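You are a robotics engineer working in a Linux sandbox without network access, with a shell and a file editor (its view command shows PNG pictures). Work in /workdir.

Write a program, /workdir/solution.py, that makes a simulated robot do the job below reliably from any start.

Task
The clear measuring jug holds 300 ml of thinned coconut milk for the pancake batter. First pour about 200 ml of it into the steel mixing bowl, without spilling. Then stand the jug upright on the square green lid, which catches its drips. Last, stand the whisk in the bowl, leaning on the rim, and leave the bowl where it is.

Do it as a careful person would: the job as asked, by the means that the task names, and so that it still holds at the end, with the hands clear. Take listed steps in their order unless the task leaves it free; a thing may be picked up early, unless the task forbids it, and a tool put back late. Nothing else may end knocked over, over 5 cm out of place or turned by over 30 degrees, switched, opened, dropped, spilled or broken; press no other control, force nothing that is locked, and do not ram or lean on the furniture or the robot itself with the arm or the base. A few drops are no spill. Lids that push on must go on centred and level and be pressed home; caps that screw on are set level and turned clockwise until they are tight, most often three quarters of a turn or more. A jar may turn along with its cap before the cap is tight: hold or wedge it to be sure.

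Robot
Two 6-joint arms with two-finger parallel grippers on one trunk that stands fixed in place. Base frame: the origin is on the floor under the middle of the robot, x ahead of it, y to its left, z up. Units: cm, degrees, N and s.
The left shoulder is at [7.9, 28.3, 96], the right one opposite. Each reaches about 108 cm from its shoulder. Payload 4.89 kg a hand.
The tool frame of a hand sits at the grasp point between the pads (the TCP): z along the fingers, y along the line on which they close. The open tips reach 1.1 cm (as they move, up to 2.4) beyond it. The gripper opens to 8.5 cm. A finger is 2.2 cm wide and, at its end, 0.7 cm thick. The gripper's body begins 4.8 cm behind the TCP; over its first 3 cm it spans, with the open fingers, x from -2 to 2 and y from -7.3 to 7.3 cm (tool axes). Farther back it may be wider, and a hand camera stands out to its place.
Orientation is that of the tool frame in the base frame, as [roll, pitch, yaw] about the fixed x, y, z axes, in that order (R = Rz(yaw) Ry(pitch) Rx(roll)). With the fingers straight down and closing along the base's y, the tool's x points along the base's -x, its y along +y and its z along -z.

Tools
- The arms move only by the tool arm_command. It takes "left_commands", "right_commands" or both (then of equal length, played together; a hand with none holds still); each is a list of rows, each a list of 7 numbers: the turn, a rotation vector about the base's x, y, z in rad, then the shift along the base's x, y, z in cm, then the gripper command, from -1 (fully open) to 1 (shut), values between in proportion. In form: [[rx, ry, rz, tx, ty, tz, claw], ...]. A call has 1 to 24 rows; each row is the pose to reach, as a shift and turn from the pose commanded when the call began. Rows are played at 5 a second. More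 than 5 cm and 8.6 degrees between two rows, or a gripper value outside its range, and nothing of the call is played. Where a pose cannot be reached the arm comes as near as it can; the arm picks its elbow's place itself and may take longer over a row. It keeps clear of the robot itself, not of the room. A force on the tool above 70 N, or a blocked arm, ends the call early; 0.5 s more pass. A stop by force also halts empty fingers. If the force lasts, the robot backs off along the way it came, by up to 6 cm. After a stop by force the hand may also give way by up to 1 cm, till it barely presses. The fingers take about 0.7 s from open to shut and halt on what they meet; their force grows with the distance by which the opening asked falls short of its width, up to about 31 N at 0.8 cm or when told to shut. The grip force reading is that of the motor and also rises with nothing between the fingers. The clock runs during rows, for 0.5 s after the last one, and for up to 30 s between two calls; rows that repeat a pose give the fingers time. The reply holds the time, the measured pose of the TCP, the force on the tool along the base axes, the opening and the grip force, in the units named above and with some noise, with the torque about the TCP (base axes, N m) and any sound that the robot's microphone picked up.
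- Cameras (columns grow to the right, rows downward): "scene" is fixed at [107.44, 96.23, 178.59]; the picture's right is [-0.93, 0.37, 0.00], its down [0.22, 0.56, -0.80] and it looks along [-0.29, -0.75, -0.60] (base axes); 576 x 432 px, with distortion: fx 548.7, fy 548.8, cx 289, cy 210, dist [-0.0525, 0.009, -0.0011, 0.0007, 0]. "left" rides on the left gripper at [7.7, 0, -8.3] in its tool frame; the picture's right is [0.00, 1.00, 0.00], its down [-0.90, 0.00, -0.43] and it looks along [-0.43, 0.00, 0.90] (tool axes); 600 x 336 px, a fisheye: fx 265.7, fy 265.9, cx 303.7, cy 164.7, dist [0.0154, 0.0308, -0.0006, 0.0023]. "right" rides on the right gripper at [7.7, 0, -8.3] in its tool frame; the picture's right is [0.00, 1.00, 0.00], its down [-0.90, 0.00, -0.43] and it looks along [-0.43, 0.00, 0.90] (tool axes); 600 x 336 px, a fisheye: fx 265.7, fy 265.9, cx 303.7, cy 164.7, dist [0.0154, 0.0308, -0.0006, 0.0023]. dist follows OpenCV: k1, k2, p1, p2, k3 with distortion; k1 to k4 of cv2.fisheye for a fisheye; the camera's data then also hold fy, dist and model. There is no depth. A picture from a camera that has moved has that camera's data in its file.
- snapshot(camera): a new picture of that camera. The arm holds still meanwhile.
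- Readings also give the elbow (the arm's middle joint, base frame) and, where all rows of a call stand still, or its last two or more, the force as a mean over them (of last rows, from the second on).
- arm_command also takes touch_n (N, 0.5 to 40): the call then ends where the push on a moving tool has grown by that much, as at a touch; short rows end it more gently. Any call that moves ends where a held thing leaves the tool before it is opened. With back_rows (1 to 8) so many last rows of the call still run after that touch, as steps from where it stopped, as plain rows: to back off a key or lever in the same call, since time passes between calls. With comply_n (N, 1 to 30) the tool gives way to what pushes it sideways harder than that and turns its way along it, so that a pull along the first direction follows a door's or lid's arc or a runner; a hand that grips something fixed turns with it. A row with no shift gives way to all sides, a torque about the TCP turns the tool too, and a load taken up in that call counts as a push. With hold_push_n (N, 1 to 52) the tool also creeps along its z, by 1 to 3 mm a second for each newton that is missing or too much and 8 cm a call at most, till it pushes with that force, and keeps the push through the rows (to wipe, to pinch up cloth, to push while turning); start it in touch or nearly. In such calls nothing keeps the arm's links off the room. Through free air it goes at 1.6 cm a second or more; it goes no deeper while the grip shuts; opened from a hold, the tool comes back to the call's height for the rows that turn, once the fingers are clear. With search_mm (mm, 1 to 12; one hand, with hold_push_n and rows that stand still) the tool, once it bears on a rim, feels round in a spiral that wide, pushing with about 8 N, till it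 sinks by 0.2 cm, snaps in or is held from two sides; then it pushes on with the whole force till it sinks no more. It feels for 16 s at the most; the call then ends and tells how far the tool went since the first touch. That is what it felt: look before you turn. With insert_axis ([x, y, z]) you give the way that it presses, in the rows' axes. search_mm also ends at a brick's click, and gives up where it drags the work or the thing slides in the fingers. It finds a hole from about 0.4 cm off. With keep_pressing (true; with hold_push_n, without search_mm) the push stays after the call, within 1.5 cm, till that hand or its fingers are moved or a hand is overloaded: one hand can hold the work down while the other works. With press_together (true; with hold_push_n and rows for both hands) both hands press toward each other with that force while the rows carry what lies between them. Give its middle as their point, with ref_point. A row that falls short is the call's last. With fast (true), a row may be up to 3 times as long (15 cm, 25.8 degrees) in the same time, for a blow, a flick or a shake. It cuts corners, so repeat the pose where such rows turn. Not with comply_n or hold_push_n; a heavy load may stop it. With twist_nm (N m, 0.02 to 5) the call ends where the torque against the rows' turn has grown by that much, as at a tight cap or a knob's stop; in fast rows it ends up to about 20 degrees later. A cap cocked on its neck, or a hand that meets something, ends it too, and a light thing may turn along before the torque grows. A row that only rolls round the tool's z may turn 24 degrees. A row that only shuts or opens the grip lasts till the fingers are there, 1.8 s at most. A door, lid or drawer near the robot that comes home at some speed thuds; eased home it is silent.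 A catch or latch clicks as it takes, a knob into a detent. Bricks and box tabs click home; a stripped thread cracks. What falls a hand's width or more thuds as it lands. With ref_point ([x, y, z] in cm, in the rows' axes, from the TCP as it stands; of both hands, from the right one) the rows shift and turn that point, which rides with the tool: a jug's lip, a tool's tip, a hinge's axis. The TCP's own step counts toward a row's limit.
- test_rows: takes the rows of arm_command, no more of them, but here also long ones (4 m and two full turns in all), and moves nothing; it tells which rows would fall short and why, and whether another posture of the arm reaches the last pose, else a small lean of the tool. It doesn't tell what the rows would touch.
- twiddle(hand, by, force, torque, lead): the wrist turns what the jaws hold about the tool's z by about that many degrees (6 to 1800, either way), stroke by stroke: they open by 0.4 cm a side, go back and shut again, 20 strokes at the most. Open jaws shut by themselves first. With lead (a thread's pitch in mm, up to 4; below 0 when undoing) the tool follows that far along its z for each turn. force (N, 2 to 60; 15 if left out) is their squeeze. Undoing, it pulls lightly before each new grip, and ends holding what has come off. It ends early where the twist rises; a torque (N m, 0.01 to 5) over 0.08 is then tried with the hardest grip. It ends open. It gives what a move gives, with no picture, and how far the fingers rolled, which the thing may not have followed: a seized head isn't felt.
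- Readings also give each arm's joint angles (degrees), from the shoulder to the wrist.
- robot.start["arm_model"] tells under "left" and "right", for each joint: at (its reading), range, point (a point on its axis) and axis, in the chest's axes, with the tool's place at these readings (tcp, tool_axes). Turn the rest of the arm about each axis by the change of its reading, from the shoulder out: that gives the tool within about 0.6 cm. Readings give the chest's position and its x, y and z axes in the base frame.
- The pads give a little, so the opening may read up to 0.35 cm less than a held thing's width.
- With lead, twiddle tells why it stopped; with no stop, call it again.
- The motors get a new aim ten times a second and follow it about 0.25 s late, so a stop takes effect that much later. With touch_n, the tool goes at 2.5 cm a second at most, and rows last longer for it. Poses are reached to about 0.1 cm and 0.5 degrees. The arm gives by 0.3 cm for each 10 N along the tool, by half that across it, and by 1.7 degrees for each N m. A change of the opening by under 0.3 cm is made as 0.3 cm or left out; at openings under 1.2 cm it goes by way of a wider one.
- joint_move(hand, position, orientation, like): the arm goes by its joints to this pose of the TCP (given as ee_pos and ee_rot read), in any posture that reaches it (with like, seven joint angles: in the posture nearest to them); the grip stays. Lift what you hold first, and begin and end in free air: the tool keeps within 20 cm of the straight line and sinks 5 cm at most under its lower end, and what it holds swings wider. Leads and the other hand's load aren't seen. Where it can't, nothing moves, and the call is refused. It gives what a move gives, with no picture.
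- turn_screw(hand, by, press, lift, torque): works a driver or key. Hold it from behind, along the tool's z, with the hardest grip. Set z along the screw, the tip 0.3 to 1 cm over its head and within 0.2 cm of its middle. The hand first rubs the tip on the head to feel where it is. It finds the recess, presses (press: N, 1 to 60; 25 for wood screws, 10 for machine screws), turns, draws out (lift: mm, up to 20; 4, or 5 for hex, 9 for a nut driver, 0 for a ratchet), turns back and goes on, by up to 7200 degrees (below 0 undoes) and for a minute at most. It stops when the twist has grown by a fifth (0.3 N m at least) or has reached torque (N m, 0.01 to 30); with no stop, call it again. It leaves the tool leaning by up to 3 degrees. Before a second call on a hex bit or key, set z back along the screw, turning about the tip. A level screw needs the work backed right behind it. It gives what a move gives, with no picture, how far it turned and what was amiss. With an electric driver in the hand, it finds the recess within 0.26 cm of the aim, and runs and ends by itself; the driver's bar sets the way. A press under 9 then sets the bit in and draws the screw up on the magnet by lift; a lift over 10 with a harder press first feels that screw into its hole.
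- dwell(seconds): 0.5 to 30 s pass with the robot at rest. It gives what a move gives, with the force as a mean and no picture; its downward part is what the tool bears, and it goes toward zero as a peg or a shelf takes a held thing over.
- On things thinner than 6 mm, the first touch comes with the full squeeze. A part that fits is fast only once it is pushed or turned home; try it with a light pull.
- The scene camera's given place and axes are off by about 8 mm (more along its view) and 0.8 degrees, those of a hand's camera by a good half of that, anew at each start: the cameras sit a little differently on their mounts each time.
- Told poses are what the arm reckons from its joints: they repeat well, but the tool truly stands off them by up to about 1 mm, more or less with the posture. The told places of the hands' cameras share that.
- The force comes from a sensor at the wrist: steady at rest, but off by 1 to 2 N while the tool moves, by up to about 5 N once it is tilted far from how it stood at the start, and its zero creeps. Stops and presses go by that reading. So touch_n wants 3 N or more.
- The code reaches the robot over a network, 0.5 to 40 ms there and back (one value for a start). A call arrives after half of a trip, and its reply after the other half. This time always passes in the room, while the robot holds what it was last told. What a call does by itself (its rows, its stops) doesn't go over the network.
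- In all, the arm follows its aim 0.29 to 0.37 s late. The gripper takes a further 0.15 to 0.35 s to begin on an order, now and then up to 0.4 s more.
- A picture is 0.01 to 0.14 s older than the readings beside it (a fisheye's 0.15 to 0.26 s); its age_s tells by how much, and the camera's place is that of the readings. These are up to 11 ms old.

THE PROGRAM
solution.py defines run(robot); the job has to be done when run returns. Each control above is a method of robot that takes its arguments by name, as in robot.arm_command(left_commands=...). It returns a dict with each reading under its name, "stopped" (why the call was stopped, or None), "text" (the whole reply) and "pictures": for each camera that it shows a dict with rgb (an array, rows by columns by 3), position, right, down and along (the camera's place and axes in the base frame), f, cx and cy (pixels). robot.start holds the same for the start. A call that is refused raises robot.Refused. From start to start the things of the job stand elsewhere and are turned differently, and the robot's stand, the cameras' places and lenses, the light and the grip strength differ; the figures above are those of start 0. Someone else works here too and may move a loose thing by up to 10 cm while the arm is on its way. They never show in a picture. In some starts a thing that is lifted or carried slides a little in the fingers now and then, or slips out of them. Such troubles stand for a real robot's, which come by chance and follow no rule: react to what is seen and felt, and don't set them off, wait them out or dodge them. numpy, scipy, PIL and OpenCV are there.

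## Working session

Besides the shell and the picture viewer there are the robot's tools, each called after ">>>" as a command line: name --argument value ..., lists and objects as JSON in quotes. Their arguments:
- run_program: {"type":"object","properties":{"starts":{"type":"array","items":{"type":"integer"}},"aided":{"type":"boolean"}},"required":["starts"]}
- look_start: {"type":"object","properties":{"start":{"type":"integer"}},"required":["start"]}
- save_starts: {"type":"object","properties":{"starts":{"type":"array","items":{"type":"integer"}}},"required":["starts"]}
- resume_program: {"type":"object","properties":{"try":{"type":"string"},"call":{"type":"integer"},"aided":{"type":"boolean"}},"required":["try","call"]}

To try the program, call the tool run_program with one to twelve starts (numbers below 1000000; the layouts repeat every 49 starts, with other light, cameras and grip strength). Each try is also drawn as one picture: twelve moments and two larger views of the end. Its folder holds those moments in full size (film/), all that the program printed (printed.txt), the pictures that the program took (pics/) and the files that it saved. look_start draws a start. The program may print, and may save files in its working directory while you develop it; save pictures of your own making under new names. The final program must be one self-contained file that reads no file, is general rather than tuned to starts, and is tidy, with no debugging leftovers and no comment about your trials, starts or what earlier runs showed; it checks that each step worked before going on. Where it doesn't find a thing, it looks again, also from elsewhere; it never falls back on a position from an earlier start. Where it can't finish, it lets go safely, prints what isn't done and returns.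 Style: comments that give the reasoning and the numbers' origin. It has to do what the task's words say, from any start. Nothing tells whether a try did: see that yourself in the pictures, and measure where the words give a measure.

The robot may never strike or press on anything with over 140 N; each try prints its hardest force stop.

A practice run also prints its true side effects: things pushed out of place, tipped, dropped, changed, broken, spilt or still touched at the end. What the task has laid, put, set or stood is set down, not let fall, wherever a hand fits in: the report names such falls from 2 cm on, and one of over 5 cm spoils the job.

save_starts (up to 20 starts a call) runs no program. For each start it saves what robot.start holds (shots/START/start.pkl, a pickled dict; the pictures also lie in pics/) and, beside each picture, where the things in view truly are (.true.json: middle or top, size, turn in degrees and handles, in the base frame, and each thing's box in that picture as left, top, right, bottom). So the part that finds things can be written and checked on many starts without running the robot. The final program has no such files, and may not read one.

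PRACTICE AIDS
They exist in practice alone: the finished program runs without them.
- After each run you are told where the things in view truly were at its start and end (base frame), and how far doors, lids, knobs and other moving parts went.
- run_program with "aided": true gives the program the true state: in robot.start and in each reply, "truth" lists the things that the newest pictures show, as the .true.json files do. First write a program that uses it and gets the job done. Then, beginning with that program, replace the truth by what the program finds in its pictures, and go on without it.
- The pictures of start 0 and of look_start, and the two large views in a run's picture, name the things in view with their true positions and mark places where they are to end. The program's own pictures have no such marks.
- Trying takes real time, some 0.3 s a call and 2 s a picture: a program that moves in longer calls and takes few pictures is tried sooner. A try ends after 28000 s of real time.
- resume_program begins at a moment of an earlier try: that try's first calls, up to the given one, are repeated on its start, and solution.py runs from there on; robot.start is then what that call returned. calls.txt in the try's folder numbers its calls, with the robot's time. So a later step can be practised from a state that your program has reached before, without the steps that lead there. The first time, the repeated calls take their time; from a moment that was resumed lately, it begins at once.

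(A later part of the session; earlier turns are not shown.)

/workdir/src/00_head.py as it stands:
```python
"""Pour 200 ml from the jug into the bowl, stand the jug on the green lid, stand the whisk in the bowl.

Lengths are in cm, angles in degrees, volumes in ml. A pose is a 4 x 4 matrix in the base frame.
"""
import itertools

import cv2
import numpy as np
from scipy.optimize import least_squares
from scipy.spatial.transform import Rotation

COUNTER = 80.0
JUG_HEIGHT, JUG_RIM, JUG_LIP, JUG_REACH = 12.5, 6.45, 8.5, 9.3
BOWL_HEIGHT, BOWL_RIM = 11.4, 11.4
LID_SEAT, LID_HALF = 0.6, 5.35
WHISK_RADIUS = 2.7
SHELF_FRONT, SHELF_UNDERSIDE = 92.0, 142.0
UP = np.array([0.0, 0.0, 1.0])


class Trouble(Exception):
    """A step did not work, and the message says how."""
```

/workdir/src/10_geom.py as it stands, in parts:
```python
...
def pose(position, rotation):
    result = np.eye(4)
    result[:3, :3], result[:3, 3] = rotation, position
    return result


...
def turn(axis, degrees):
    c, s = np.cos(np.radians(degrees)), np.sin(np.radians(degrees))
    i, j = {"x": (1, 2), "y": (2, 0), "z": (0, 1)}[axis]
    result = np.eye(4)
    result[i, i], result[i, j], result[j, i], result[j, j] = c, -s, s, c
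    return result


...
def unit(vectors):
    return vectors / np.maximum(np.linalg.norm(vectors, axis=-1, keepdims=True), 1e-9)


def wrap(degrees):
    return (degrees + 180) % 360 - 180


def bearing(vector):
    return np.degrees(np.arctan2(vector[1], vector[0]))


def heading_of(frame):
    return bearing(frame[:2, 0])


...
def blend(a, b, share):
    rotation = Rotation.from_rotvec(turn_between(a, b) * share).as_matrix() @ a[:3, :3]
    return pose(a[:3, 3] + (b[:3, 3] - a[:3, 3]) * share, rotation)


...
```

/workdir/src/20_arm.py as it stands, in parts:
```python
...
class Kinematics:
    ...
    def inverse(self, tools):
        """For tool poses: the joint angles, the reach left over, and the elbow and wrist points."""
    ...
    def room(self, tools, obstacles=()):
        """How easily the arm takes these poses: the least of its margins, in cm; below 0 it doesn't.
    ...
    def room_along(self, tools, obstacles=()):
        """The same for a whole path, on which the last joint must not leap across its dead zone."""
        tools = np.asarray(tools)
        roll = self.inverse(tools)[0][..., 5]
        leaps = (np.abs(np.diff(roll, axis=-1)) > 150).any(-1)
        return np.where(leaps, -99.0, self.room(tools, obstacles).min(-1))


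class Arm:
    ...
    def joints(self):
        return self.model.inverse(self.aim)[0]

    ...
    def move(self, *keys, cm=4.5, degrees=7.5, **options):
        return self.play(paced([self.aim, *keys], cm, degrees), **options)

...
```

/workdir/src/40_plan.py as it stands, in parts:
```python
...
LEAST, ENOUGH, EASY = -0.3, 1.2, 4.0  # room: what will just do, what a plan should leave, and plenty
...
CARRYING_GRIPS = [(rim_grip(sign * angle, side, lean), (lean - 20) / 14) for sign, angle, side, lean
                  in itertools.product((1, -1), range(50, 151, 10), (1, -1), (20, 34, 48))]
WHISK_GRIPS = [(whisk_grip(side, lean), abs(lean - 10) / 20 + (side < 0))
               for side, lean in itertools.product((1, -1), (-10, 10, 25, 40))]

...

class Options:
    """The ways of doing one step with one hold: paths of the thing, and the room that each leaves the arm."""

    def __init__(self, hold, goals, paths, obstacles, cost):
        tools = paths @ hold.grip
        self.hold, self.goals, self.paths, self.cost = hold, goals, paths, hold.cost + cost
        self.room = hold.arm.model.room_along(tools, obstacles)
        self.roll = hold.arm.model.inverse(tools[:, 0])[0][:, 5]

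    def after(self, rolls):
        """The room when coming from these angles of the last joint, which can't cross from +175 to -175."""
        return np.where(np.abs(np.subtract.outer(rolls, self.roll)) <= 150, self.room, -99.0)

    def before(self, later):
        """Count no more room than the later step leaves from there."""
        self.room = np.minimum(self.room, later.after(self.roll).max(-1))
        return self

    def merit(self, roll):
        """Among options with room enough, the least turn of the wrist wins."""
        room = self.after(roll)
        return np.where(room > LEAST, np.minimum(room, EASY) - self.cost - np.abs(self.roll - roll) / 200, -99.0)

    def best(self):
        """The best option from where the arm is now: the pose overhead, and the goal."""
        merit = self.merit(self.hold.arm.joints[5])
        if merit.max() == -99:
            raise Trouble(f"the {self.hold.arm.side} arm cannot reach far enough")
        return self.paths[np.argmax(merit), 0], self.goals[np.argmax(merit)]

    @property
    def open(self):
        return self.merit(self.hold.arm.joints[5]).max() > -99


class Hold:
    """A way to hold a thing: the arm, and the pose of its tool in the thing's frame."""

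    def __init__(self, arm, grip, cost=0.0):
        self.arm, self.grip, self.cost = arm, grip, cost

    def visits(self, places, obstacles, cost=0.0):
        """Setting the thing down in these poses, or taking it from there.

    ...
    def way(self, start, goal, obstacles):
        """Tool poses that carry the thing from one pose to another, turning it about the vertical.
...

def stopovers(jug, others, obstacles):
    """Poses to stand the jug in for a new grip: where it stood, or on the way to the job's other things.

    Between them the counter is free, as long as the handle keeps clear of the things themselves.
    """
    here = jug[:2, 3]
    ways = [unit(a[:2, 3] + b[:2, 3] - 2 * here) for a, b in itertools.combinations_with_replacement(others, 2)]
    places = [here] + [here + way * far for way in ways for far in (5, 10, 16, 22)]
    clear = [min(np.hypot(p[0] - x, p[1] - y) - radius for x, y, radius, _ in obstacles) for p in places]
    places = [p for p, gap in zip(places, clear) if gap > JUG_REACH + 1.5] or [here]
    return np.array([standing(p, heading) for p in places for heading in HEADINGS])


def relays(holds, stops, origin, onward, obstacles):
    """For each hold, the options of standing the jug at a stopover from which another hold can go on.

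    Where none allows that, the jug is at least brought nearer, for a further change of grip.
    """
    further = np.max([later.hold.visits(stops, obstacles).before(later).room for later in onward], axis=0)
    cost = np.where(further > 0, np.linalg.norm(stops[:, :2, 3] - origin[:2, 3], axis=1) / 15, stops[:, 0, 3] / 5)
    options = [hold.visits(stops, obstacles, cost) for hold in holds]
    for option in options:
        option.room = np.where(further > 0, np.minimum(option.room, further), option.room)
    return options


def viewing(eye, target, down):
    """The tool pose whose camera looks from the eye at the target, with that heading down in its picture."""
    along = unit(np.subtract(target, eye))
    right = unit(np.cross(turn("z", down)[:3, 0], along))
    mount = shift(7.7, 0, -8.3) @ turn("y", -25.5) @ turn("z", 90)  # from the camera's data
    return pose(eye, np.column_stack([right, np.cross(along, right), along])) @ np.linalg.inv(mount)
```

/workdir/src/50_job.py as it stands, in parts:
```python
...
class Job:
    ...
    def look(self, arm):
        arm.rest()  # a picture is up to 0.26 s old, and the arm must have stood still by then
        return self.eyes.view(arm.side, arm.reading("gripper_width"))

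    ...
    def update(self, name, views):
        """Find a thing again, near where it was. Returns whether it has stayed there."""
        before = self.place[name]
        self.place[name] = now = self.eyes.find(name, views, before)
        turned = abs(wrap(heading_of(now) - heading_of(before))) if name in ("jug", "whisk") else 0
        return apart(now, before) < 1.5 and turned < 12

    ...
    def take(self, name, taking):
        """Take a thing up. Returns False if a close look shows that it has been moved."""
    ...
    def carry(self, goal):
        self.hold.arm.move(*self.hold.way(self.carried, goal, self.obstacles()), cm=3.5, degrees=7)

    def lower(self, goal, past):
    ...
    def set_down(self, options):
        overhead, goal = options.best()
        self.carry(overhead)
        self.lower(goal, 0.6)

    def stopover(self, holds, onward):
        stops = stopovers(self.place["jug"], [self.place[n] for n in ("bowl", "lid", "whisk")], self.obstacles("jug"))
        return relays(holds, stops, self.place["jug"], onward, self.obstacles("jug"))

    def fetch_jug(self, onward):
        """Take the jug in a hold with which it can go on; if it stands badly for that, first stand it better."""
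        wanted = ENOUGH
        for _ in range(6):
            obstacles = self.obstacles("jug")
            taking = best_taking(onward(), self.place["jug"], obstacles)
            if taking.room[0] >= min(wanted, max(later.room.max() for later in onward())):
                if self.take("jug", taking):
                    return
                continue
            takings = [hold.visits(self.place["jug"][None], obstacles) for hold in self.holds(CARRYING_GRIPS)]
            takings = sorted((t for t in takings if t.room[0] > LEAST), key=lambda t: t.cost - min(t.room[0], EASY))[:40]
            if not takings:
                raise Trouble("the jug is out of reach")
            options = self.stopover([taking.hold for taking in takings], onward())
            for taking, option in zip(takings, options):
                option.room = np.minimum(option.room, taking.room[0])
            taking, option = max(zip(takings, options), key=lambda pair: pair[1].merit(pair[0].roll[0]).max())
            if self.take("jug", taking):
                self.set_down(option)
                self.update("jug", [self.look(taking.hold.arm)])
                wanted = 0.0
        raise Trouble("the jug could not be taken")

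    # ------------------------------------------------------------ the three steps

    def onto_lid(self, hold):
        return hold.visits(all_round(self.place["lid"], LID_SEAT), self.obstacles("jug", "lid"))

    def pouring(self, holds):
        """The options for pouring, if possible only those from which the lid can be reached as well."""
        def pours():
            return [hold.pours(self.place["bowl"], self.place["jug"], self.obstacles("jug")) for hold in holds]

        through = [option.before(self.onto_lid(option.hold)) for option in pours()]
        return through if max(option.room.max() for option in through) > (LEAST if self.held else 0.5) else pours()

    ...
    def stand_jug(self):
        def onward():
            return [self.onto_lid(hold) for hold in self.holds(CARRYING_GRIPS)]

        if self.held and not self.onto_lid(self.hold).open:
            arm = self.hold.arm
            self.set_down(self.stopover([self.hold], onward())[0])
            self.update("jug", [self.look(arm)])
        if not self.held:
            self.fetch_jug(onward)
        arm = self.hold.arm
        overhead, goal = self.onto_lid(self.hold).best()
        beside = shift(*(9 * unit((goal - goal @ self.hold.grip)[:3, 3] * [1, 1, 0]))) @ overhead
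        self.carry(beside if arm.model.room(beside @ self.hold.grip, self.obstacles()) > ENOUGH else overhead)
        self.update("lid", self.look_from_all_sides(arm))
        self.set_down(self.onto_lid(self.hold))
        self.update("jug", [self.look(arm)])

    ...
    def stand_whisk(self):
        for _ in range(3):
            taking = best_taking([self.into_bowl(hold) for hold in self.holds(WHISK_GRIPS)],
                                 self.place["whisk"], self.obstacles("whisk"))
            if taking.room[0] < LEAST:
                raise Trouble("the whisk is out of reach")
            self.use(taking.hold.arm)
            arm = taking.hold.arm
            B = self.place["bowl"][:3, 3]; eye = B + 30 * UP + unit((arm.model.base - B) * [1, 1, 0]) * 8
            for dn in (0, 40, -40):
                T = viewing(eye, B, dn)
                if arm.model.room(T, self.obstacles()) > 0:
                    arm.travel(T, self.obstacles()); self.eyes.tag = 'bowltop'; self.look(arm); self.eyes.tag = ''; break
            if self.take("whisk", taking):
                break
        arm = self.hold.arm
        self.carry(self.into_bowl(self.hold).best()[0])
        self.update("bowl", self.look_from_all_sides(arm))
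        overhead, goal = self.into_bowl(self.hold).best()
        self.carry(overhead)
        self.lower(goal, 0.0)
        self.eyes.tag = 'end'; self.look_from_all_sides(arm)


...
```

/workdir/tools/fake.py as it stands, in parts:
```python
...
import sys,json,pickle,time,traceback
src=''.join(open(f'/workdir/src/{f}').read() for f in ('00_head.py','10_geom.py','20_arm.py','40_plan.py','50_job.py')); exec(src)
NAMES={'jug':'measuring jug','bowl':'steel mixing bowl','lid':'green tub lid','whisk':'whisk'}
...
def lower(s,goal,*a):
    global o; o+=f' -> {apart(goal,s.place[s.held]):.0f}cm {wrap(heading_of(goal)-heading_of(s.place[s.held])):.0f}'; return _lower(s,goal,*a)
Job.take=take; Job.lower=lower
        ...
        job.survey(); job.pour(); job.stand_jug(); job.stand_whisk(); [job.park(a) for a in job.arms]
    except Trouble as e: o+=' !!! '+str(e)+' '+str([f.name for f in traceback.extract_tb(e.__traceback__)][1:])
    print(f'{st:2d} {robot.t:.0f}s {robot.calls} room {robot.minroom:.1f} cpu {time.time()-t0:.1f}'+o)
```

```bash
cd /workdir; python - <<'E'
p='/workdir/src/40_plan.py'; s=open(p).read()
i=s.index('    def after'); j=s.index('class Hold')
s=s[:i]+'''    def capped(self, room):
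        """Count no more room than another step with the same hold leaves."""
        self.room = np.minimum(self.room, room)
        return self

    def merit(self, roll):
        """Room counts up to a point, the more the less there is; next comes the least turn of the wrist."""
        comfort = np.interp(self.room, [LEAST - 0.01, LEAST, ENOUGH, EASY], [-99, -12, -2, 0])
        return comfort - self.cost - np.abs(self.roll - roll) / 150

    def best(self):
        """The best option from where the arm is now: the pose overhead, and the goal."""
        if self.room.max() < LEAST:
            raise Trouble(f"the {self.hold.arm.side} arm cannot reach far enough")
        best = np.argmax(self.merit(self.hold.arm.joints[5]))
        return self.paths[best, 0], self.goals[best]


'''+s[j:]
i=s.index('    def way'); j=s.index('def stopovers')
s=s[:i]+'''    def way(self, start, goal, rise, obstacles):
        """Tool poses that carry the thing from one pose to another, turning it about the vertical.

        The last joint can't cross from +175 to -175 degrees, so the turn may go the long way round.
        On that way the hand leans away from the robot, and the thing is drawn nearer to keep it in reach.
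        """
        model, shares = self.arm.model, np.linspace(0, 1, 31)[1:]
        short = wrap(heading_of(goal) - heading_of(start))
        inward = unit((model.base - (start[:3, 3] + goal[:3, 3]) / 2) * [1, 1, 0])
        ends = model.room([start @ self.grip, goal @ self.grip], obstacles).min()
        for drawn, swing in itertools.product(range(0, 43, 6), (short, short - np.copysign(360, short))):
            unswung = pose(goal[:3, 3], (turn("z", -swing) @ goal)[:3, :3])
            tools = []
            for share in shares:
                thing = blend(start, unswung, share)
                detour = (inward * drawn + UP * rise) * (1 - (2 * share - 1) ** 4)
                swung = turn("z", swing * share ** 2 * (3 - 2 * share)) @ thing
                tools.append(pose(thing[:3, 3] + detour, swung[:3, :3]) @ self.grip)
            if model.room_along([start @ self.grip] + tools, obstacles) >= min(ends - 0.3, ENOUGH):
                return tools
        raise Trouble(f"the {self.arm.side} arm has no free way with its load")


def best_taking(onward, place, obstacles):
    """Given each hold's options for the next step: the best hold's way of taking the thing, and those options."""
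    pairs = [(later.hold.visits(place[None], obstacles), later) for later in onward]
    pairs = [(taking, later.capped(taking.room[0])) for taking, later in pairs]
    return max(pairs, key=lambda pair: pair[1].merit(pair[0].roll[0]).max())


'''+s[j:]
i=s.index('def relays'); j=s.index('def viewing')
s=s[:i]+'''def relays(holds, stops, origin, onward, obstacles):
    """For each hold, the options of standing the jug at a stopover from which another hold can go on."""
    onward = sorted(onward, key=lambda later: -later.room.max())[:60]
    further = np.max([later.hold.visits(stops, obstacles).capped(later.room.max()).room for later in onward], axis=0)
    cost = np.linalg.norm(stops[:, :2, 3] - origin[:2, 3], axis=1) / 15
    return [hold.visits(stops, obstacles, cost).capped(further) for hold in holds]


'''+s[j:]
s=s.replace("for side, lean in itertools.product((1, -1), (-10, 10, 25, 40))]","for side, lean in itertools.product((1, -1), (-10, 10, 25, 40, 52))]")
open(p,'w').write(s)
p='/workdir/src/50_job.py'; s=open(p).read()
s=s.replace('''        self.hold.arm.move(*self.hold.way(self.carried, goal, self.obstacles()), cm=3.5, degrees=7)
''','''        rise = 4.0 if self.held == "whisk" else 0.0  # the whisk's ends may swing over the jug on its lid
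        self.hold.arm.move(*self.hold.way(self.carried, goal, rise, self.obstacles()), cm=3.5, degrees=7)
''')
i=s.index('    def fetch_jug'); j=s.index('    # ------------------------------------------------------------ the three')
s=s[:i]+'''    def fetch_jug(self, onward):
        """Take the jug in a hold with which it can go on; if it stands badly for that, first stand it better."""
        wanted = min(ENOUGH, max(later.room.max() for later in onward()))
        for _ in range(6):
            obstacles = self.obstacles("jug")
            taking, later = best_taking(onward(), self.place["jug"], obstacles)
            if later.room.max() >= wanted:
                if self.take("jug", taking):
                    return
                continue
            holds = [hold for hold in self.holds(CARRYING_GRIPS)
                     if hold.visits(self.place["jug"][None], obstacles).room[0] > LEAST]
            if not holds:
                raise Trouble("the jug is out of reach")
            taking, later = best_taking(self.stopover(holds[::1 + len(holds) // 60], onward()), self.place["jug"], obstacles)
            if later.room.max() < LEAST:
                raise Trouble("neither arm can reach far enough")
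            if self.take("jug", taking):
                self.set_down(later)
                self.update("jug", [self.look(taking.hold.arm)])
                wanted = LEAST
        raise Trouble("the jug could not be taken")

'''+s[j:]
s=s.replace("option.before(self.onto_lid(option.hold))","option.capped(self.onto_lid(option.hold).room.max())")
s=s.replace("not self.onto_lid(self.hold).open","self.onto_lid(self.hold).room.max() < LEAST")
s=s.replace("            taking = best_taking([self.into_bowl","            taking, later = best_taking([self.into_bowl").replace("if taking.room[0] < LEAST:","if later.room.max() < LEAST:")
open(p,'w').write(s)
E
sed -i "s/o+=f' -> {apart/o+=f' ->q6 {s.hold.arm.joints[5]:.0f} {apart/" tools/fake.py
python tools/fake.py;  python tools/fake.py 1 8 | grep '!!!'
```

```text
 0 168s 102 room 2.0 cpu 2.8 | jug R 6.0 q6 154 ->q6 114 0cm 35 | jug L 2.0 q6 165 ->q6 142 31cm -30 | whisk L 6.8 q6 104 ->q6 3 44cm -93
 1 41s 26 room 5.4 cpu 0.7 | jug L 5.4 q6 89 !!! the left arm has no free way with its load ['pour', 'carry', 'way']
 2 144s 85 room 0.5 cpu 0.8 | jug L 1.9 q6 -120 ->q6 156 26cm -93 | whisk L 6.8 q6 -78 ->q6 -84 29cm 20
 3 140s 84 room 0.2 cpu 0.6 | jug L 9.3 q6 143 ->q6 -155 21cm 57 | whisk L 8.6 q6 -90 ->q6 -50 36cm 45
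 4 126s 79 room 2.6 cpu 0.5 | jug L 9.0 q6 97 ->q6 121 39cm -5 | whisk L 6.8 q6 -87 ->q6 -80 32cm 37
 5 92s 51 room 1.3 cpu 0.6 | jug L 4.4 q6 -136 !!! the left arm has no free way with its load ['stand_jug', 'carry', 'way']
 6 165s 101 room 4.0 cpu 2.9 | jug L 7.2 q6 -150 ->q6 -131 0cm 18 | jug L 4.0 q6 129 ->q6 139 61cm -30 | whisk L 7.3 q6 -25 ->q6 -27 51cm 38
 7 142s 84 room 1.6 cpu 1.0 | jug L 9.8 q6 129 ->q6 90 52cm -62 | whisk L 8.4 q6 123 ->q6 64 49cm -44
 8 144s 84 room 1.3 cpu 0.9 | jug L 4.2 q6 -117 ->q6 159 33cm -100 | whisk L 8.5 q6 145 ->q6 151 56cm 42
 9 134s 82 room 0.4 cpu 0.9 | jug L 3.7 q6 -132 ->q6 -155 40cm -48 | whisk L 6.8 q6 -47 ->q6 -47 43cm 27
10 135s 83 room 1.5 cpu 0.9 | jug L 1.8 q6 -166 ->q6 -159 20cm -5 | whisk L 6.6 q6 -59 ->q6 -56 29cm 33
11 86s 51 room 4.4 cpu 2.2 | jug R 7.0 q6 126 ->q6 154 0cm -27 | jug L 4.4 q6 143 !!! the left arm has no free way with its load ['pour', 'carry', 'way']
12 173s 105 room 0.9 cpu 3.0 | jug R 1.4 q6 167 ->q6 52 0cm 102 | jug L 1.7 q6 78 ->q6 142 36cm 30 | whisk L 8.6 q6 83 ->q6 79 44cm 8
13 174s 105 room 1.8 cpu 2.2 | jug R 5.1 q6 156 ->q6 111 0cm 43 | jug R 4.5 q6 -130 ->q6 -151 22cm 15 | whisk L 8.6 q6 -95 ->q6 -77 26cm 26
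14 184s 109 room 1.3 cpu 2.5 | jug R 5.4 q6 155 ->q6 147 5cm 7 | jug L 4.6 q6 -158 ->q6 152 23cm -60 | whisk L 7.1 q6 -140 ->q6 -131 19cm 38
15 169s 104 room 0.3 cpu 2.3 | jug L 4.8 q6 -152 ->q6 -133 5cm 18 | jug L 5.6 q6 138 ->q6 152 45cm -15 | whisk L 7.1 q6 -138 ->q6 -80 41cm 95
16 139s 84 room 0.8 cpu 0.9 | jug L 3.8 q6 -143 ->q6 -166 46cm -50 | whisk L 7.7 q6 1 ->q6 84 39cm 114
17 141s 84 room 1.3 cpu 0.9 | jug L 6.6 q6 -139 ->q6 155 29cm -80 | whisk L 7.7 q6 1 ->q6 6 31cm 33
18 138s 83 room 1.7 cpu 0.9 | jug L 3.1 q6 40 ->q6 131 33cm 58 | whisk L 6.8 q6 115 ->q6 41 51cm -45
19 140s 83 room 1.5 cpu 0.9 | jug L 9.8 q6 79 ->q6 87 36cm -17 | whisk L 8.5 q6 -63 ->q6 -69 28cm 7
20 141s 84 room 1.2 cpu 0.8 | jug L 8.2 q6 116 ->q6 -157 28cm 67 | whisk L 8.6 q6 102 ->q6 77 42cm -17
21 159s 89 room 1.3 cpu 0.8 | jug L 4.7 q6 -158 ->q6 -140 28cm 1 | whisk L 10.6 q6 67 ->q6 150 39cm 74
22 168s 102 room 3.3 cpu 2.0 | jug R 6.3 q6 -119 ->q6 -149 5cm 30 | jug L 5.1 q6 146 ->q6 148 29cm -15 | whisk L 8.4 q6 -52 ->q6 -25 39cm 39
23 143s 84 room 2.7 cpu 0.8 | jug L 6.2 q6 -149 ->q6 150 44cm -87 | whisk L 8.5 q6 -60 ->q6 -42 44cm 33
24 135s 82 room 1.9 cpu 0.7 | jug L 3.7 q6 54 ->q6 91 37cm 7 | whisk L 8.6 q6 -108 ->q6 -86 47cm 59
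25 128s 81 room 2.0 cpu 0.7 | jug L 8.8 q6 84 ->q6 116 24cm 11 | whisk L 8.5 q6 123 ->q6 121 44cm 14
26 139s 84 room 1.6 cpu 0.7 | jug L 4.8 q6 -142 ->q6 -159 35cm -38 | whisk L 8.6 q6 102 ->q6 110 52cm 29
27 85s 51 room 4.4 cpu 2.1 | jug R 4.4 q6 158 ->q6 156 5cm 5 | jug L 4.6 q6 118 !!! the left arm has no free way with its load ['pour', 'carry', 'way']
28 137s 84 room 2.6 cpu 0.7 | jug L 2.6 q6 -162 ->q6 -79 29cm 58 | whisk L 6.6 q6 -65 ->q6 -60 35cm 42
29 130s 80 room 2.1 cpu 0.7 | jug L 4.3 q6 158 ->q6 128 26cm -39 | whisk L 6.6 q6 -60 ->q6 -66 31cm 18
30 172s 103 room 1.7 cpu 2.7 | jug R 5.4 q6 -86 ->q6 -152 0cm 56 | jug L 3.9 q6 160 ->q6 161 27cm -15 | whisk L 8.5 q6 65 ->q6 63 51cm 13
31 164s 100 room 2.7 cpu 1.8 | jug L 3.3 q6 -160 ->q6 -112 5cm 44 | jug L 3.8 q6 158 ->q6 151 45cm -30 | whisk L 8.1 q6 -24 ->q6 -24 35cm 16
32 146s 84 room 1.8 cpu 0.8 | jug L 3.6 q6 -161 ->q6 148 23cm -62 | whisk L 8.6 q6 -80 ->q6 -63 50cm 48
33 136s 82 room 3.7 cpu 0.8 | jug L 9.4 q6 113 ->q6 98 36cm -35 | whisk L 3.7 q6 -47 ->q6 -48 29cm 26
34 124s 79 room 4.8 cpu 0.7 | jug L 9.8 q6 86 ->q6 107 32cm -4 | whisk L 5.1 q6 91 ->q6 97 29cm 5
35 161s 99 room 2.6 cpu 1.9 | jug L 2.6 q6 -140 ->q6 -109 5cm 28 | jug L 3.5 q6 139 ->q6 156 29cm 0 | whisk L 8.4 q6 48 ->q6 141 25cm 69
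36 87s 52 room 2.9 cpu 2.3 | jug R 2.9 q6 163 ->q6 161 10cm 8 | jug L 5.0 q6 155 !!! the left arm has no free way with its load ['pour', 'carry', 'way']
37 136s 82 room 0.3 cpu 0.8 | jug L 7.3 q6 150 ->q6 -147 21cm 49 | whisk L 7.4 q6 19 ->q6 15 47cm 22
38 168s 102 room 0.7 cpu 1.8 | jug R 6.2 q6 -117 ->q6 -143 5cm 21 | jug L 3.6 q6 151 ->q6 159 38cm -15 | whisk L 4.3 q6 -60 ->q6 -18 36cm 59
39 124s 79 room 3.0 cpu 0.8 | jug L 8.2 q6 128 ->q6 117 25cm -26 | whisk L 8.4 q6 -51 ->q6 -51 36cm 16
40 127s 79 room 2.2 cpu 0.8 | jug L 5.1 q6 134 ->q6 159 23cm 9 | whisk L 8.4 q6 125 ->q6 58 39cm -54
41 137s 82 room 1.5 cpu 1.1 | jug L 4.4 q6 -129 ->q6 117 59cm -145 | whisk L 6.6 q6 -63 ->q6 -69 40cm 31
42 172s 105 room 2.0 cpu 2.0 | jug R 6.3 q6 123 ->q6 146 0cm -22 | jug L 4.9 q6 -145 ->q6 -160 25cm -30 | whisk L 8.6 q6 -93 ->q6 -68 36cm 47
43 78s 47 room 2.4 cpu 2.0 | jug L 2.4 q6 -165 ->q6 -149 5cm 18 | jug L 2.8 q6 105 !!! the left arm has no free way with its load ['pour', 'carry', 'way']
44 136s 84 room 3.6 cpu 0.8 | jug L 4.1 q6 -107 ->q6 -95 30cm -8 | whisk L 8.6 q6 77 ->q6 73 30cm -9
45 140s 83 room 1.8 cpu 0.8 | jug L 5.3 q6 98 ->q6 -154 33cm 79 | whisk L 8.6 q6 -103 ->q6 -95 32cm 35
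46 74s 46 room 5.6 cpu 2.7 | jug R 6.3 q6 32 ->q6 124 0cm -80 | jug R 6.2 q6 40 !!! the right arm has no free way with its load ['pour', 'carry', 'way']
47 43s 26 room 1.6 cpu 0.7 | jug L 1.6 q6 167 !!! the left arm has no free way with its load ['pour', 'carry', 'way']
48 126s 78 room 1.7 cpu 1.0 | jug L 9.0 q6 128 ->q6 114 44cm -42 | whisk L 7.1 q6 -41 ->q6 -46 41cm 17
 1 41s 26 room 3.7 cpu 0.7 | jug L 3.7 q6 62 !!! the left arm has no free way with its load ['pour', 'carry', 'way']
21 93s 51 room 1.3 cpu 0.9 | jug L 5.6 q6 -138 !!! the left arm has no free way with its load ['stand_jug', 'carry', 'way']
22 134s 81 room 1.2 cpu 2.9 | jug R 4.4 q6 -131 ->q6 -158 10cm 30 | jug L 4.2 q6 144 ->q6 153 38cm -15 !!! the whisk is out of reach ['stand_whisk']
23 117s 68 room 1.3 cpu 2.4 | jug L 2.6 q6 150 ->q6 129 5cm -18 | jug L 2.4 q6 -129 !!! the left arm has no free way with its load ['stand_jug', 'carry', 'way']
27 82s 49 room 2.0 cpu 2.2 | jug R 3.4 q6 128 ->q6 128 10cm 5 | jug L 2.0 q6 95 !!! the left arm has no free way with its load ['pour', 'carry', 'way']
30 81s 48 room 4.1 cpu 2.6 | jug R 7.1 q6 -145 ->q6 -61 0cm -72 | jug L 5.6 q6 155 !!! the left arm has no free way with its load ['pour', 'carry', 'way']
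37 42s 26 room 5.6 cpu 0.8 | jug L 10.5 q6 100 !!! the left arm has no free way with its load ['pour', 'carry', 'way']
38 127s 78 room 2.0 cpu 4.3 | jug L 5.6 q6 127 ->q6 146 0cm 17 | jug R 5.3 q6 156 ->q6 152 47cm -30 !!! the whisk is out of reach ['stand_whisk']
46 83s 48 room 3.0 cpu 0.8 | jug L 3.4 q6 -162 !!! the left arm has no free way with its load ['stand_jug', 'carry', 'way']
```

```bash
cd /workdir; python - <<'E'
p='/workdir/src/40_plan.py'; s=open(p).read()
i=s.index('class Options'); j=s.index('class Hold')
s=s[:i]+'''class Options:
    """The ways of doing one step with one hold: goals for the thing, and its paths there.

    Each has the room that it leaves the arm, and a score in which room counts the more the less there is.
    """

    def __init__(self, hold, goals, paths, obstacles, cost):
        tools = paths @ hold.grip
        self.hold, self.goals, self.paths = hold, goals, paths
        self.room = hold.arm.model.room_along(tools, obstacles)
        self.roll = hold.arm.model.inverse(tools[:, 0])[0][:, 5]
        self.score = np.interp(self.room, [LEAST - 0.01, LEAST, ENOUGH, EASY], [-999, -12, -2, 0]) - hold.cost - cost

    def merit(self, roll):
        """The score when coming from this angle of the last joint: a long swing of the wrist costs."""
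        return self.score - np.interp(np.abs(self.roll - roll), [0, 150, 200, 350], [0, 1, 4, 5])

    def before(self, later):
        """Count in the best of the next step's options with the same hold."""
        self.score = self.score + later.merit(self.roll[:, None]).max(-1)
        self.room = np.minimum(self.room, later.room.max())
        return self

    def best(self):
        """The best option from where the arm is now: the pose overhead, and the goal."""
        if self.room.max() < LEAST:
            raise Trouble(f"the {self.hold.arm.side} arm cannot reach far enough")
        best = np.argmax(self.merit(self.hold.arm.joints[5]))
        return self.paths[best, 0], self.goals[best]


'''+s[j:]
i=s.index('    def way'); j=s.index('def stopovers')
s=s[:i]+'''    def way(self, start, goal, rise, obstacles):
        """Tool poses that carry the thing from one pose to another, turning it about the vertical.

        The last joint can't cross from +175 to -175 degrees, so the turn may go the long way round.
        On that way the hand leans away from the robot, so the thing is drawn near the shoulder for it.
        """
        model, shares = self.arm.model, np.linspace(0, 1, 41)
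        line = start[:3, 3] + np.outer(shares, goal[:3, 3] - start[:3, 3])
        outward = (line - model.base) * [1, 1, 0]
        azimuth = bearing(outward.T) - bearing(outward[0])
        short = wrap(heading_of(goal) - heading_of(start) - azimuth[-1])
        midway = np.sin(np.pi / 2 * np.clip(4 * np.minimum(shares, 1 - shares), 0, 1))[:, None]
        ends = model.room([start @ self.grip, goal @ self.grip], obstacles).min()
        for radius, swing in itertools.product((200, 85, 76, 68, 60), (short, short - np.copysign(360, short))):
            excess = np.maximum(np.linalg.norm(outward, axis=1, keepdims=True) - radius, 0)
            positions = line + midway * (rise * UP - excess * unit(outward))
            headings = azimuth + swing * (np.clip(1.5 * shares - 0.25, 0, 1) if excess.any() else shares)
            unswung = turn("z", -headings[-1]) @ goal
            tools = [pose(position, (turn("z", heading) @ blend(start, unswung, share))[:3, :3]) @ self.grip
                     for position, heading, share in zip(positions, headings, shares)]
            if model.room_along(tools, obstacles) >= min(ends - 0.4, ENOUGH):
                return tools[1:]
        raise Trouble(f"the {self.arm.side} arm has no free way with its load")


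def best_taking(onward, place, obstacles):
    """Given each hold's options for the next step: the best hold's way of taking the thing, and those options."""
    pairs = [(later.hold.visits(place[None], obstacles).before(later), later) for later in onward]
    return max(pairs, key=lambda pair: pair[0].score[0])


'''+s[j:]
i=s.index('def relays'); j=s.index('def viewing')
s=s[:i]+'''def relays(holds, stops, origin, onward, obstacles):
    """For each hold, the options of standing the jug at a stopover from which another hold can go on."""
    onward = sorted(onward, key=lambda later: -later.score.max())[:60]
    further = np.max([later.hold.visits(stops, obstacles).before(later).score for later in onward], axis=0)
    cost = np.linalg.norm(stops[:, :2, 3] - origin[:2, 3], axis=1) / 15 - further
    promising = np.argsort(cost)[:150]
    return [hold.visits(stops[promising], obstacles, cost[promising]) for hold in holds]


'''+s[j:]
open(p,'w').write(s)
p='/workdir/src/50_job.py'; s=open(p).read()
s=s.replace("            if later.room.max() >= wanted:","            if taking.room[0] >= wanted:")
s=s.replace('''            if later.room.max() < LEAST:
                raise Trouble("neither''','''            if taking.score[0] < -900:
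                raise Trouble("neither''')
s=s.replace("holds[::1 + len(holds) // 60]","holds")
s=s.replace("option.capped(self.onto_lid(option.hold).room.max())","option.before(self.onto_lid(option.hold))")
s=s.replace("            if later.room.max() < LEAST:\n                raise Trouble(\"the whisk","            if taking.room[0] < LEAST:\n                raise Trouble(\"the whisk")
open(p,'w').write(s)
E
python tools/fake.py;  python tools/fake.py 1 8 | grep '!!!';  python tools/fake.py 2 8 | grep '!!!'
```

```text
 0 167s 102 room 3.9 cpu 3.0 | jug R 9.0 q6 120 ->q6 150 5cm -25 | jug L 3.9 q6 150 ->q6 144 26cm -15 | whisk L 4.3 q6 104 ->q6 3 44cm -93
 1 41s 26 room 5.4 cpu 0.8 | jug L 4.0 q6 89 !!! the left arm has no free way with its load ['pour', 'carry', 'way']
 2 145s 85 room 0.5 cpu 1.1 | jug L 1.9 q6 -120 ->q6 156 26cm -93 | whisk L 4.5 q6 -78 ->q6 -84 29cm 20
 3 141s 83 room 0.2 cpu 1.1 | jug L 3.4 q6 86 ->q6 -156 21cm 102 | whisk L 5.1 q6 -90 ->q6 -50 36cm 45
 4 126s 79 room 2.6 cpu 1.0 | jug L 4.5 q6 97 ->q6 121 39cm -5 | whisk L 4.5 q6 -87 ->q6 -80 32cm 37
 5 93s 51 room 1.3 cpu 0.9 | jug L 2.7 q6 -136 !!! the left arm has no free way with its load ['stand_jug', 'carry', 'way']
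 6 155s 97 room 1.9 cpu 2.6 | jug L 6.0 q6 154 ->q6 42 10cm -102 | jug L 5.8 q6 151 ->q6 105 52cm -75 | whisk L 6.2 q6 -25 ->q6 -27 51cm 38
 7 129s 79 room 1.2 cpu 1.0 | jug L 6.0 q6 129 ->q6 145 52cm -17 | whisk L 2.7 q6 123 ->q6 64 49cm -44
 8 145s 84 room 1.3 cpu 1.0 | jug L 4.2 q6 -117 ->q6 159 33cm -100 | whisk L 6.0 q6 145 ->q6 151 56cm 42
 9 134s 82 room 0.4 cpu 0.9 | jug L 3.7 q6 -132 ->q6 -155 40cm -48 | whisk L 4.5 q6 -47 ->q6 -47 43cm 27
10 134s 83 room 1.8 cpu 0.9 | jug L 1.8 q6 -166 ->q6 -159 20cm -5 | whisk L 6.6 q6 -59 ->q6 -56 29cm 33
11 164s 102 room 1.0 cpu 2.7 | jug R 4.5 q6 116 ->q6 135 10cm -12 | jug L 4.4 q6 -157 ->q6 -159 21cm -15 | whisk L 1.0 q6 -83 ->q6 -15 34cm 74
12 172s 104 room 0.9 cpu 2.5 | jug R 5.0 q6 157 ->q6 57 0cm 87 | jug L 0.9 q6 121 ->q6 145 36cm 0 | whisk L 5.0 q6 83 ->q6 79 44cm 8
13 171s 104 room 1.5 cpu 2.2 | jug R 4.2 q6 29 ->q6 100 5cm -62 | jug L 4.5 q6 -158 ->q6 -162 19cm -15 | whisk L 2.4 q6 -86 ->q6 -74 26cm 26
14 169s 103 room 4.4 cpu 2.9 | jug R 5.4 q6 155 ->q6 21 16cm 127 | jug L 5.1 q6 85 ->q6 119 20cm 15 | whisk L 4.5 q6 -140 ->q6 -131 19cm 38
15 163s 101 room 0.3 cpu 2.7 | jug L 3.8 q6 152 ->q6 84 10cm -57 | jug L 4.3 q6 -159 ->q6 -159 44cm -30 | whisk L 4.5 q6 -138 ->q6 -80 41cm 95
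16 139s 84 room 0.8 cpu 1.1 | jug L 3.8 q6 -143 ->q6 -166 46cm -50 | whisk L 4.5 q6 1 ->q6 84 39cm 114
17 137s 83 room 1.3 cpu 1.0 | jug R 4.0 q6 -131 ->q6 -155 29cm 10 | whisk L 7.7 q6 1 ->q6 6 31cm 33
18 145s 85 room 1.3 cpu 1.0 | jug L 5.0 q6 -125 ->q6 160 33cm -92 | whisk L 6.1 q6 115 ->q6 41 51cm -45
19 125s 79 room 1.5 cpu 1.0 | jug L 2.8 q6 83 ->q6 141 36cm 28 | whisk L 6.1 q6 -63 ->q6 -69 28cm 7
20 131s 81 room 1.2 cpu 1.0 | jug L 6.9 q6 116 ->q6 158 28cm 22 | whisk L 4.5 q6 102 ->q6 77 42cm -17
21 163s 90 room 1.3 cpu 1.0 | jug L 4.7 q6 -158 ->q6 -140 28cm 1 | whisk L 3.7 q6 67 ->q6 150 39cm 74
22 168s 101 room 3.3 cpu 2.4 | jug R 6.0 q6 -108 ->q6 -155 5cm 45 | jug L 3.8 q6 160 ->q6 145 28cm -30 | whisk L 3.3 q6 -52 ->q6 -25 39cm 39
23 144s 84 room 1.9 cpu 1.0 | jug L 3.3 q6 -149 ->q6 150 44cm -87 | whisk L 4.7 q6 -60 ->q6 -42 44cm 33
24 146s 84 room 2.1 cpu 1.0 | jug L 5.6 q6 -110 ->q6 153 37cm -113 | whisk L 6.5 q6 -108 ->q6 -86 47cm 59
25 128s 81 room 2.0 cpu 1.0 | jug L 5.7 q6 84 ->q6 116 24cm 11 | whisk L 5.1 q6 123 ->q6 121 44cm 14
26 139s 84 room 2.5 cpu 1.0 | jug L 4.8 q6 -142 ->q6 -159 35cm -38 | whisk L 8.6 q6 102 ->q6 110 52cm 29
27 167s 101 room 1.3 cpu 2.9 | jug R 7.4 q6 98 ->q6 15 16cm 80 | jug L 3.4 q6 -158 ->q6 -161 20cm -15 | whisk L 2.2 q6 107 ->q6 2 30cm -64
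28 139s 84 room 1.3 cpu 1.1 | jug L 3.7 q6 -161 ->q6 -92 29cm 43 | whisk L 6.6 q6 -65 ->q6 -60 35cm 42
29 131s 80 room 1.9 cpu 1.0 | jug L 4.3 q6 158 ->q6 128 26cm -39 | whisk L 4.3 q6 -60 ->q6 -66 31cm 18
30 172s 104 room 1.7 cpu 2.9 | jug R 6.3 q6 24 ->q6 131 0cm -94 | jug L 3.0 q6 144 ->q6 128 27cm -30 | whisk L 3.0 q6 65 ->q6 63 51cm 13
31 159s 99 room 2.7 cpu 2.0 | jug L 3.5 q6 143 ->q6 82 10cm -46 | jug L 4.1 q6 -160 ->q6 -145 44cm -15 | whisk L 8.1 q6 -24 ->q6 -24 35cm 16
32 147s 84 room 1.9 cpu 1.1 | jug L 3.4 q6 -161 ->q6 148 23cm -62 | whisk L 5.3 q6 -80 ->q6 -63 50cm 48
33 125s 79 room 2.3 cpu 0.9 | jug L 6.4 q6 113 ->q6 149 36cm 10 | whisk L 3.7 q6 -47 ->q6 -48 29cm 26
34 124s 79 room 4.8 cpu 1.0 | jug L 8.0 q6 86 ->q6 107 32cm -4 | whisk L 5.1 q6 91 ->q6 97 29cm 5
35 161s 100 room 2.0 cpu 2.5 | jug L 2.2 q6 142 ->q6 87 5cm -47 | jug L 3.6 q6 -160 ->q6 -157 29cm -15 | whisk L 4.8 q6 48 ->q6 141 25cm 69
36 119s 70 room 3.5 cpu 2.5 | jug R 5.3 q6 155 ->q6 107 16cm 53 | jug L 2.7 q6 -159 !!! the left arm has no free way with its load ['stand_jug', 'carry', 'way']
37 126s 79 room 0.3 cpu 1.0 | jug L 3.4 q6 93 ->q6 130 21cm 19 | whisk L 6.7 q6 19 ->q6 15 47cm 22
38 168s 103 room 0.7 cpu 2.2 | jug R 6.5 q6 -129 ->q6 -154 5cm 21 | jug L 3.6 q6 151 ->q6 159 38cm -15 | whisk L 0.7 q6 -60 ->q6 -18 36cm 59
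39 126s 79 room 1.8 cpu 1.0 | jug L 6.0 q6 126 ->q6 132 25cm -11 | whisk L 2.6 q6 -45 ->q6 -55 36cm 16
40 127s 79 room 2.1 cpu 0.9 | jug L 5.1 q6 134 ->q6 159 23cm 9 | whisk L 2.9 q6 125 ->q6 58 39cm -54
41 139s 82 room 1.5 cpu 0.9 | jug L 3.3 q6 -128 ->q6 135 59cm -130 | whisk L 4.5 q6 -63 ->q6 -69 40cm 31
42 172s 105 room 2.0 cpu 3.0 | jug R 6.3 q6 123 ->q6 146 0cm -22 | jug L 4.9 q6 -145 ->q6 -160 25cm -30 | whisk L 6.5 q6 -93 ->q6 -68 36cm 47
43 168s 99 room 0.1 cpu 2.5 | jug L 2.4 q6 160 ->q6 68 16cm -72 | jug L 3.7 q6 -101 ->q6 168 34cm -105 | whisk L 0.2 q6 115 ->q6 -3 33cm -83
44 127s 80 room 4.9 cpu 0.9 | jug L 7.9 q6 118 ->q6 146 30cm 7 | whisk L 8.6 q6 77 ->q6 73 30cm -9
45 128s 79 room 1.8 cpu 0.9 | jug L 5.3 q6 98 ->q6 126 33cm 4 | whisk L 2.2 q6 -94 ->q6 -71 34cm 50
46 110s 67 room 2.0 cpu 3.0 | jug R 4.3 q6 -43 ->q6 -158 0cm 100 | jug R 2.0 q6 -111 !!! the right arm has no free way with its load ['stand_jug', 'carry', 'way']
47 129s 79 room 1.6 cpu 0.8 | jug L 1.6 q6 167 ->q6 146 39cm -44 | whisk L 2.8 q6 102 ->q6 53 38cm -43
48 126s 78 room 1.7 cpu 0.9 | jug L 4.8 q6 128 ->q6 114 44cm -42 | whisk L 4.5 q6 -41 ->q6 -46 41cm 17
 1 41s 26 room 3.7 cpu 0.7 | jug L 3.4 q6 62 !!! the left arm has no free way with its load ['pour', 'carry', 'way']
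22 134s 81 room 1.7 cpu 2.1 | jug R 1.7 q6 -131 ->q6 -160 10cm 30 | jug L 3.7 q6 145 ->q6 153 36cm -15 !!! the whisk is out of reach ['stand_whisk']
23 133s 79 room 1.1 cpu 2.0 | jug L 1.1 q6 167 ->q6 49 22cm -93 | jug L 3.4 q6 157 ->q6 -161 43cm 15 !!! the whisk is out of reach ['stand_whisk']
37 42s 26 room 5.6 cpu 0.7 | jug L 3.9 q6 100 !!! the left arm has no free way with its load ['pour', 'carry', 'way']
38 126s 78 room 2.5 cpu 3.8 | jug L 2.5 q6 127 ->q6 146 0cm 17 | jug R 5.3 q6 156 ->q6 152 47cm -30 !!! the whisk is out of reach ['stand_whisk']
46 83s 48 room 3.4 cpu 0.5 | jug L 3.3 q6 -162 !!! the left arm has no free way with its load ['stand_jug', 'carry', 'way']
 5 52s 30 room 3.1 cpu 0.4 | jug R 0.7 q6 162 !!! the right arm has no free way with its load ['pour', 'carry', 'way']
11 129s 79 room 1.1 cpu 2.3 | jug R 7.4 q6 92 ->q6 34 10cm 54 | jug L 1.1 q6 -161 ->q6 -148 22cm 0 !!! the whisk is out of reach ['stand_whisk']
23 68s 43 room 3.4 cpu 2.0 | jug L 3.4 q6 132 ->q6 152 22cm 17 | jug L 3.1 q6 45 !!! the left arm has no free way with its load ['pour', 'carry', 'way']
27 134s 80 room 1.6 cpu 2.3 | jug R 4.0 q6 160 ->q6 104 16cm 58 | jug L 1.8 q6 -165 ->q6 -159 34cm -15 !!! the whisk is out of reach ['stand_whisk']
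34 88s 56 room 5.1 cpu 0.9 | jug L 6.3 q6 112 ->q6 102 20cm -20 !!! the whisk is out of reach ['stand_whisk']
36 42s 26 room 3.8 cpu 1.1 | jug L 3.8 q6 147 !!! the left arm has no free way with its load ['pour', 'carry', 'way']
```

```bash
cd /workdir; cat > /tmp/a.py <<'E'
import sys; sys.argv=['x','0','0','1','5','36','46']
s=open('tools/fake.py').read()
s=s.replace("exec(src)","""src=src.replace("            if model.room_along(tools, obstacles) >= min(ends","            LOG.append((radius,round(swing),model.room(tools,obstacles)[::2].round(0).astype(int),model.inverse(np.array(tools))[0][::4,5].round(),model.inverse(np.array(tools))[1][::2].round().astype(int)))\\n            if model.room_along(tools, obstacles) >= min(ends"); LOG=[]; exec(src)""")
s=s.replace("except Trouble as e: o+=","except Trouble as e: [print(*l[:4]) for l in LOG[-10:]]; o+=")
import numpy; numpy.set_printoptions(linewidth=250)
exec(s)
E
python /tmp/a.py
```

```text
200 84 [ 6  6  6  6  5  5  5  5  5  5  5  4  4  4  2  0 -1 -2 -1  1  2] [  89.  100.  111.  122.  134.  145.  156.  166.  176. -174. -165.]
200 -276 [  6   1  -5 -11 -17 -22 -26 -29 -30 -30 -29 -27 -23 -19 -14  -9  -5  -2   2   3   2] [  89.   54.   28.   10.   -5.  -23.  -46.  -81. -117. -144. -165.]
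85 84 [ 6  7  8  9 10 10  9  9 10 11 10  7  5  2  0 -3 -1  1  1  2  2] [  89.   87.   91.  108.  125.  142.  158.  173. -174. -168. -165.]
85 -276 [  6   7   8   9   4  -3 -10 -16 -19 -20 -17 -13  -6   2   4   6   5   1   1   2   2] [  89.   87.   68.   28.    3.  -23.  -62. -117. -157. -168. -165.]
76 84 [ 6 10 10 11 11 10 10 10 11 11 11  8  6  3  0 -2 -1  1  1  2  2] [  89.   85.   88.  105.  122.  139.  155.  171. -175. -168. -165.]
76 -276 [  6  10  10  11  10   5  -2  -7 -11 -11  -9  -4   0   2   4   6   5   1   1   2   2] [  89.   85.   65.   27.    2.  -23.  -62. -117. -158. -168. -165.]
68 84 [ 6 10 11 11 11 10 10 10 10 11 11  9  7  4  1 -1 -2  0  1  2  2] [  89.   84.   85.  101.  118.  135.  152.  168. -177. -169. -165.]
68 -276 [ 6 10 11 11 11 10  5  0 -3 -4 -2  1  0  2  4  6  4  0  1  2  2] [  89.   84.   62.   25.    1.  -23.  -62. -116. -159. -169. -165.]
60 84 [ 6 11 11 11 11 10 10 10 10 10 10 11  8  5  2  0 -2  0  1  2  2] [  89.   82.   80.   95.  113.  130.  148.  165. -179. -170. -165.]
60 -276 [ 6 11 11 11 10 10  9  7  4  4  3  1  0  2  4  6  4  0  1  2  2] [  89.   82.   58.   23.    0.  -24.  -61. -116. -160. -170. -165.]
 1 41s 26 room 5.4 cpu 0.7 | jug L 4.0 q6 89 !!! the left arm has no free way with its load ['pour', 'carry', 'way']
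200 32 [ 5  5  4  3  3  2  1  1  0 -1 -1 -2 -3 -2 -1 -1  0  1  1  2  3] [ 156.  160.  164.  168.  172.  176.  180. -176. -172. -168. -163.]
200 -328 [  5   9   9   9   5  -2  -9 -15 -20 -23 -24 -24 -22 -19 -15  -9  -4   1   4   5   3] [ 156.  128.   86.   43.   15.   -4.  -22.  -48.  -86. -129. -163.]
85 32 [ 5  5  5  5  4  3  2  2  1  0 -1 -2 -2 -1 -1  0  1  2  2  3  3] [ 156.  157.  159.  165.  170.  175. -179. -174. -168. -165. -163.]
85 -328 [  5   5   5   5   9   9   7  -3 -12 -18 -20 -19 -15  -7   3   4   6   2   2   3   3] [ 156.  157.  143.   85.   28.   -4.  -34.  -85. -149. -165. -163.]
76 32 [ 5  5  5  5  5  4  3  2  1  0 -1 -2 -3 -2 -1  0  1  2  2  2  3] [ 156.  157.  158.  164.  169.  174.  180. -175. -169. -166. -163.]
76 -328 [  5   5   5   5   9  11   8   5  -4 -10 -12 -11  -6   1   3   4   6   2   2   2   3] [ 156.  157.  142.   81.   26.   -5.  -34.  -85. -150. -166. -163.]
68 32 [ 5  5  5  5  5  4  3  2  1  1  0 -1 -2 -2 -1 -1  0  1  2  2  3] [ 156.  156.  157.  162.  168.  173.  178. -176. -171. -167. -163.]
68 -328 [ 5  5  5  5  9 10  8  9  3 -2 -5 -3  1  1  2  4  6  1  2  2  3] [ 156.  156.  139.   76.   24.   -5.  -34.  -85. -151. -167. -163.]
60 32 [ 5  5  6  6  6  5  4  3  2  1  0 -1 -1 -2 -2 -1  0  1  2  2  3] [ 156.  155.  155.  160.  166.  171.  176. -178. -172. -167. -163.]
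60 -328 [ 5  5  6  6 10 10  8 10  9  5  3  4  3  1  2  4  6  1  2  2  3] [ 156.  155.  137.   71.   22.   -6.  -34.  -84. -152. -167. -163.]
 5 93s 51 room 1.3 cpu 1.0 | jug L 2.7 q6 -136 !!! the left arm has no free way with its load ['stand_jug', 'carry', 'way']
200 -48 [ 4  3  2  1  0 -1 -2 -2 -2 -1  0  1  2  3  4  5  6  5  5  5  4] [-160. -165. -171. -177.  178.  172.  166.  160.  155.  149.  143.]
200 312 [  4   7   4   0  -5 -11 -17 -23 -27 -30 -31 -30 -28 -25 -20 -15  -9  -3   1   4   4] [-160. -135.  -99.  -56.  -25.   -5.   13.   34.   64.  106.  143.]
85 -48 [ 4  4  3  3  2  1  0 -2 -2 -1  1  2  3  5  6  8  9 10 10  9  4] [-160. -162. -165. -173.  179.  170.  162.  154.  145.  143.  143.]
85 312 [  4   4   3   3   7   5   4  -4 -12 -18 -20 -19 -15  -8   1   9  10  10  10   9   4] [-160. -162. -150.  -99.  -40.   -5.   22.   61.  123.  143.  143.]
76 -48 [ 4  4  3  3  2  0 -1 -2 -2  0  1  2  4  5  7  8 10 10 10  9  4] [-160. -162. -167. -175.  177.  169.  160.  152.  143.  142.  143.]
76 312 [  4   4   3   3   7   5   4   0  -4 -10 -12 -11  -7   0   8  10  10  10  10   9   4] [-160. -162. -150.  -98.  -40.   -6.   21.   58.  120.  142.  143.]
68 -48 [ 4  4  3  3  1  0 -1 -3 -1  0  2  3  5  6  8  9 10 10 10  9  4] [-160. -163. -168. -176.  175.  167.  158.  149.  141.  141.  143.]
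68 312 [ 4  4  3  3  7  5  4  0  0 -2 -4 -3  1  7 10 10 11 10 10  9  4] [-160. -163. -151.  -98.  -40.   -6.   19.   55.  117.  141.  143.]
60 -48 [ 4  3  3  2  1 -1 -2 -2  0  1  3  4  6  7  9 10 10 10 10  9  4] [-160. -163. -170. -178.  173.  164.  155.  146.  138.  140.  143.]
60 312 [ 4  3  3  2  7  5  3  0  0  2  3  4  8 10 10 11 11 10 10  9  4] [-160. -163. -151.  -97.  -39.   -7.   18.   51.  113.  140.  143.]
36 119s 70 room 3.5 cpu 2.6 | jug R 5.3 q6 155 ->q6 107 16cm 53 | jug L 2.7 q6 -159 !!! the left arm has no free way with its load ['stand_jug', 'carry', 'way']
200 -12 [2 2 2 1 1 1 1 1 1 1 1 1 1 1 1 1 1 1 1 2 2] [-166. -167. -168. -169. -170. -170. -170. -170. -169. -168. -166.]
200 348 [ 2 -2  6  5  2 -2 -4 -6 -6 -6 -4 -2  2  3  1  1  3  4  5  5  2] [-166.  155.  100.   58.   30.    7.  -18.  -48.  -86. -127. -166.]
85 -12 [2 1 1 1 1 1 1 1 1 1 1 1 1 1 1 1 2 2 2 2 2] [-166. -169. -170. -170. -170. -170. -170. -169. -167. -166. -166.]
85 348 [ 2  1  1  1  0  9  8  3 -2 -4 -4 -2  2  1  2  4  5  2  2  2  2] [-166. -169.  172.   98.   42.    7.  -31.  -85. -147. -166. -166.]
76 -12 [2 1 1 0 0 0 0 0 1 1 1 1 1 1 1 1 2 2 2 2 2] [-166. -170. -172. -171. -170. -170. -170. -169. -167. -166. -166.]
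76 348 [ 2  1  1  0  1  9  8  4 -2 -4 -4 -2  2  1  2  4  5  2  2  2  2] [-166. -170.  170.   96.   42.    7.  -31.  -85. -147. -166. -166.]
68 -12 [2 1 1 0 0 0 0 0 0 0 1 1 1 1 1 1 2 2 2 2 2] [-166. -170. -173. -172. -171. -170. -170. -169. -167. -166. -166.]
68 348 [ 2  1  1  0  2  8  8 11  4 -2 -4 -2  2  1  2  4  5  2  2  2  2] [-166. -170.  167.   91.   41.    7.  -31.  -85. -147. -166. -166.]
60 -12 [ 2  1  0 -1 -1 -1 -1 -1  0  0  0  0  1  1  1  1  2  2  2  2  2] [-166. -171. -175. -174. -173. -171. -170. -169. -167. -166. -166.]
60 348 [ 2  1  0 -1  3  8  9 10 10  5  3  3  2  1  2  4  5  2  2  2  2] [-166. -171.  163.   86.   39.    6.  -31.  -85. -147. -166. -166.]
46 110s 67 room 2.0 cpu 3.0 | jug R 4.3 q6 -43 ->q6 -158 0cm 100 | jug R 2.0 q6 -111 !!! the right arm has no free way with its load ['stand_jug', 'carry', 'way']
```

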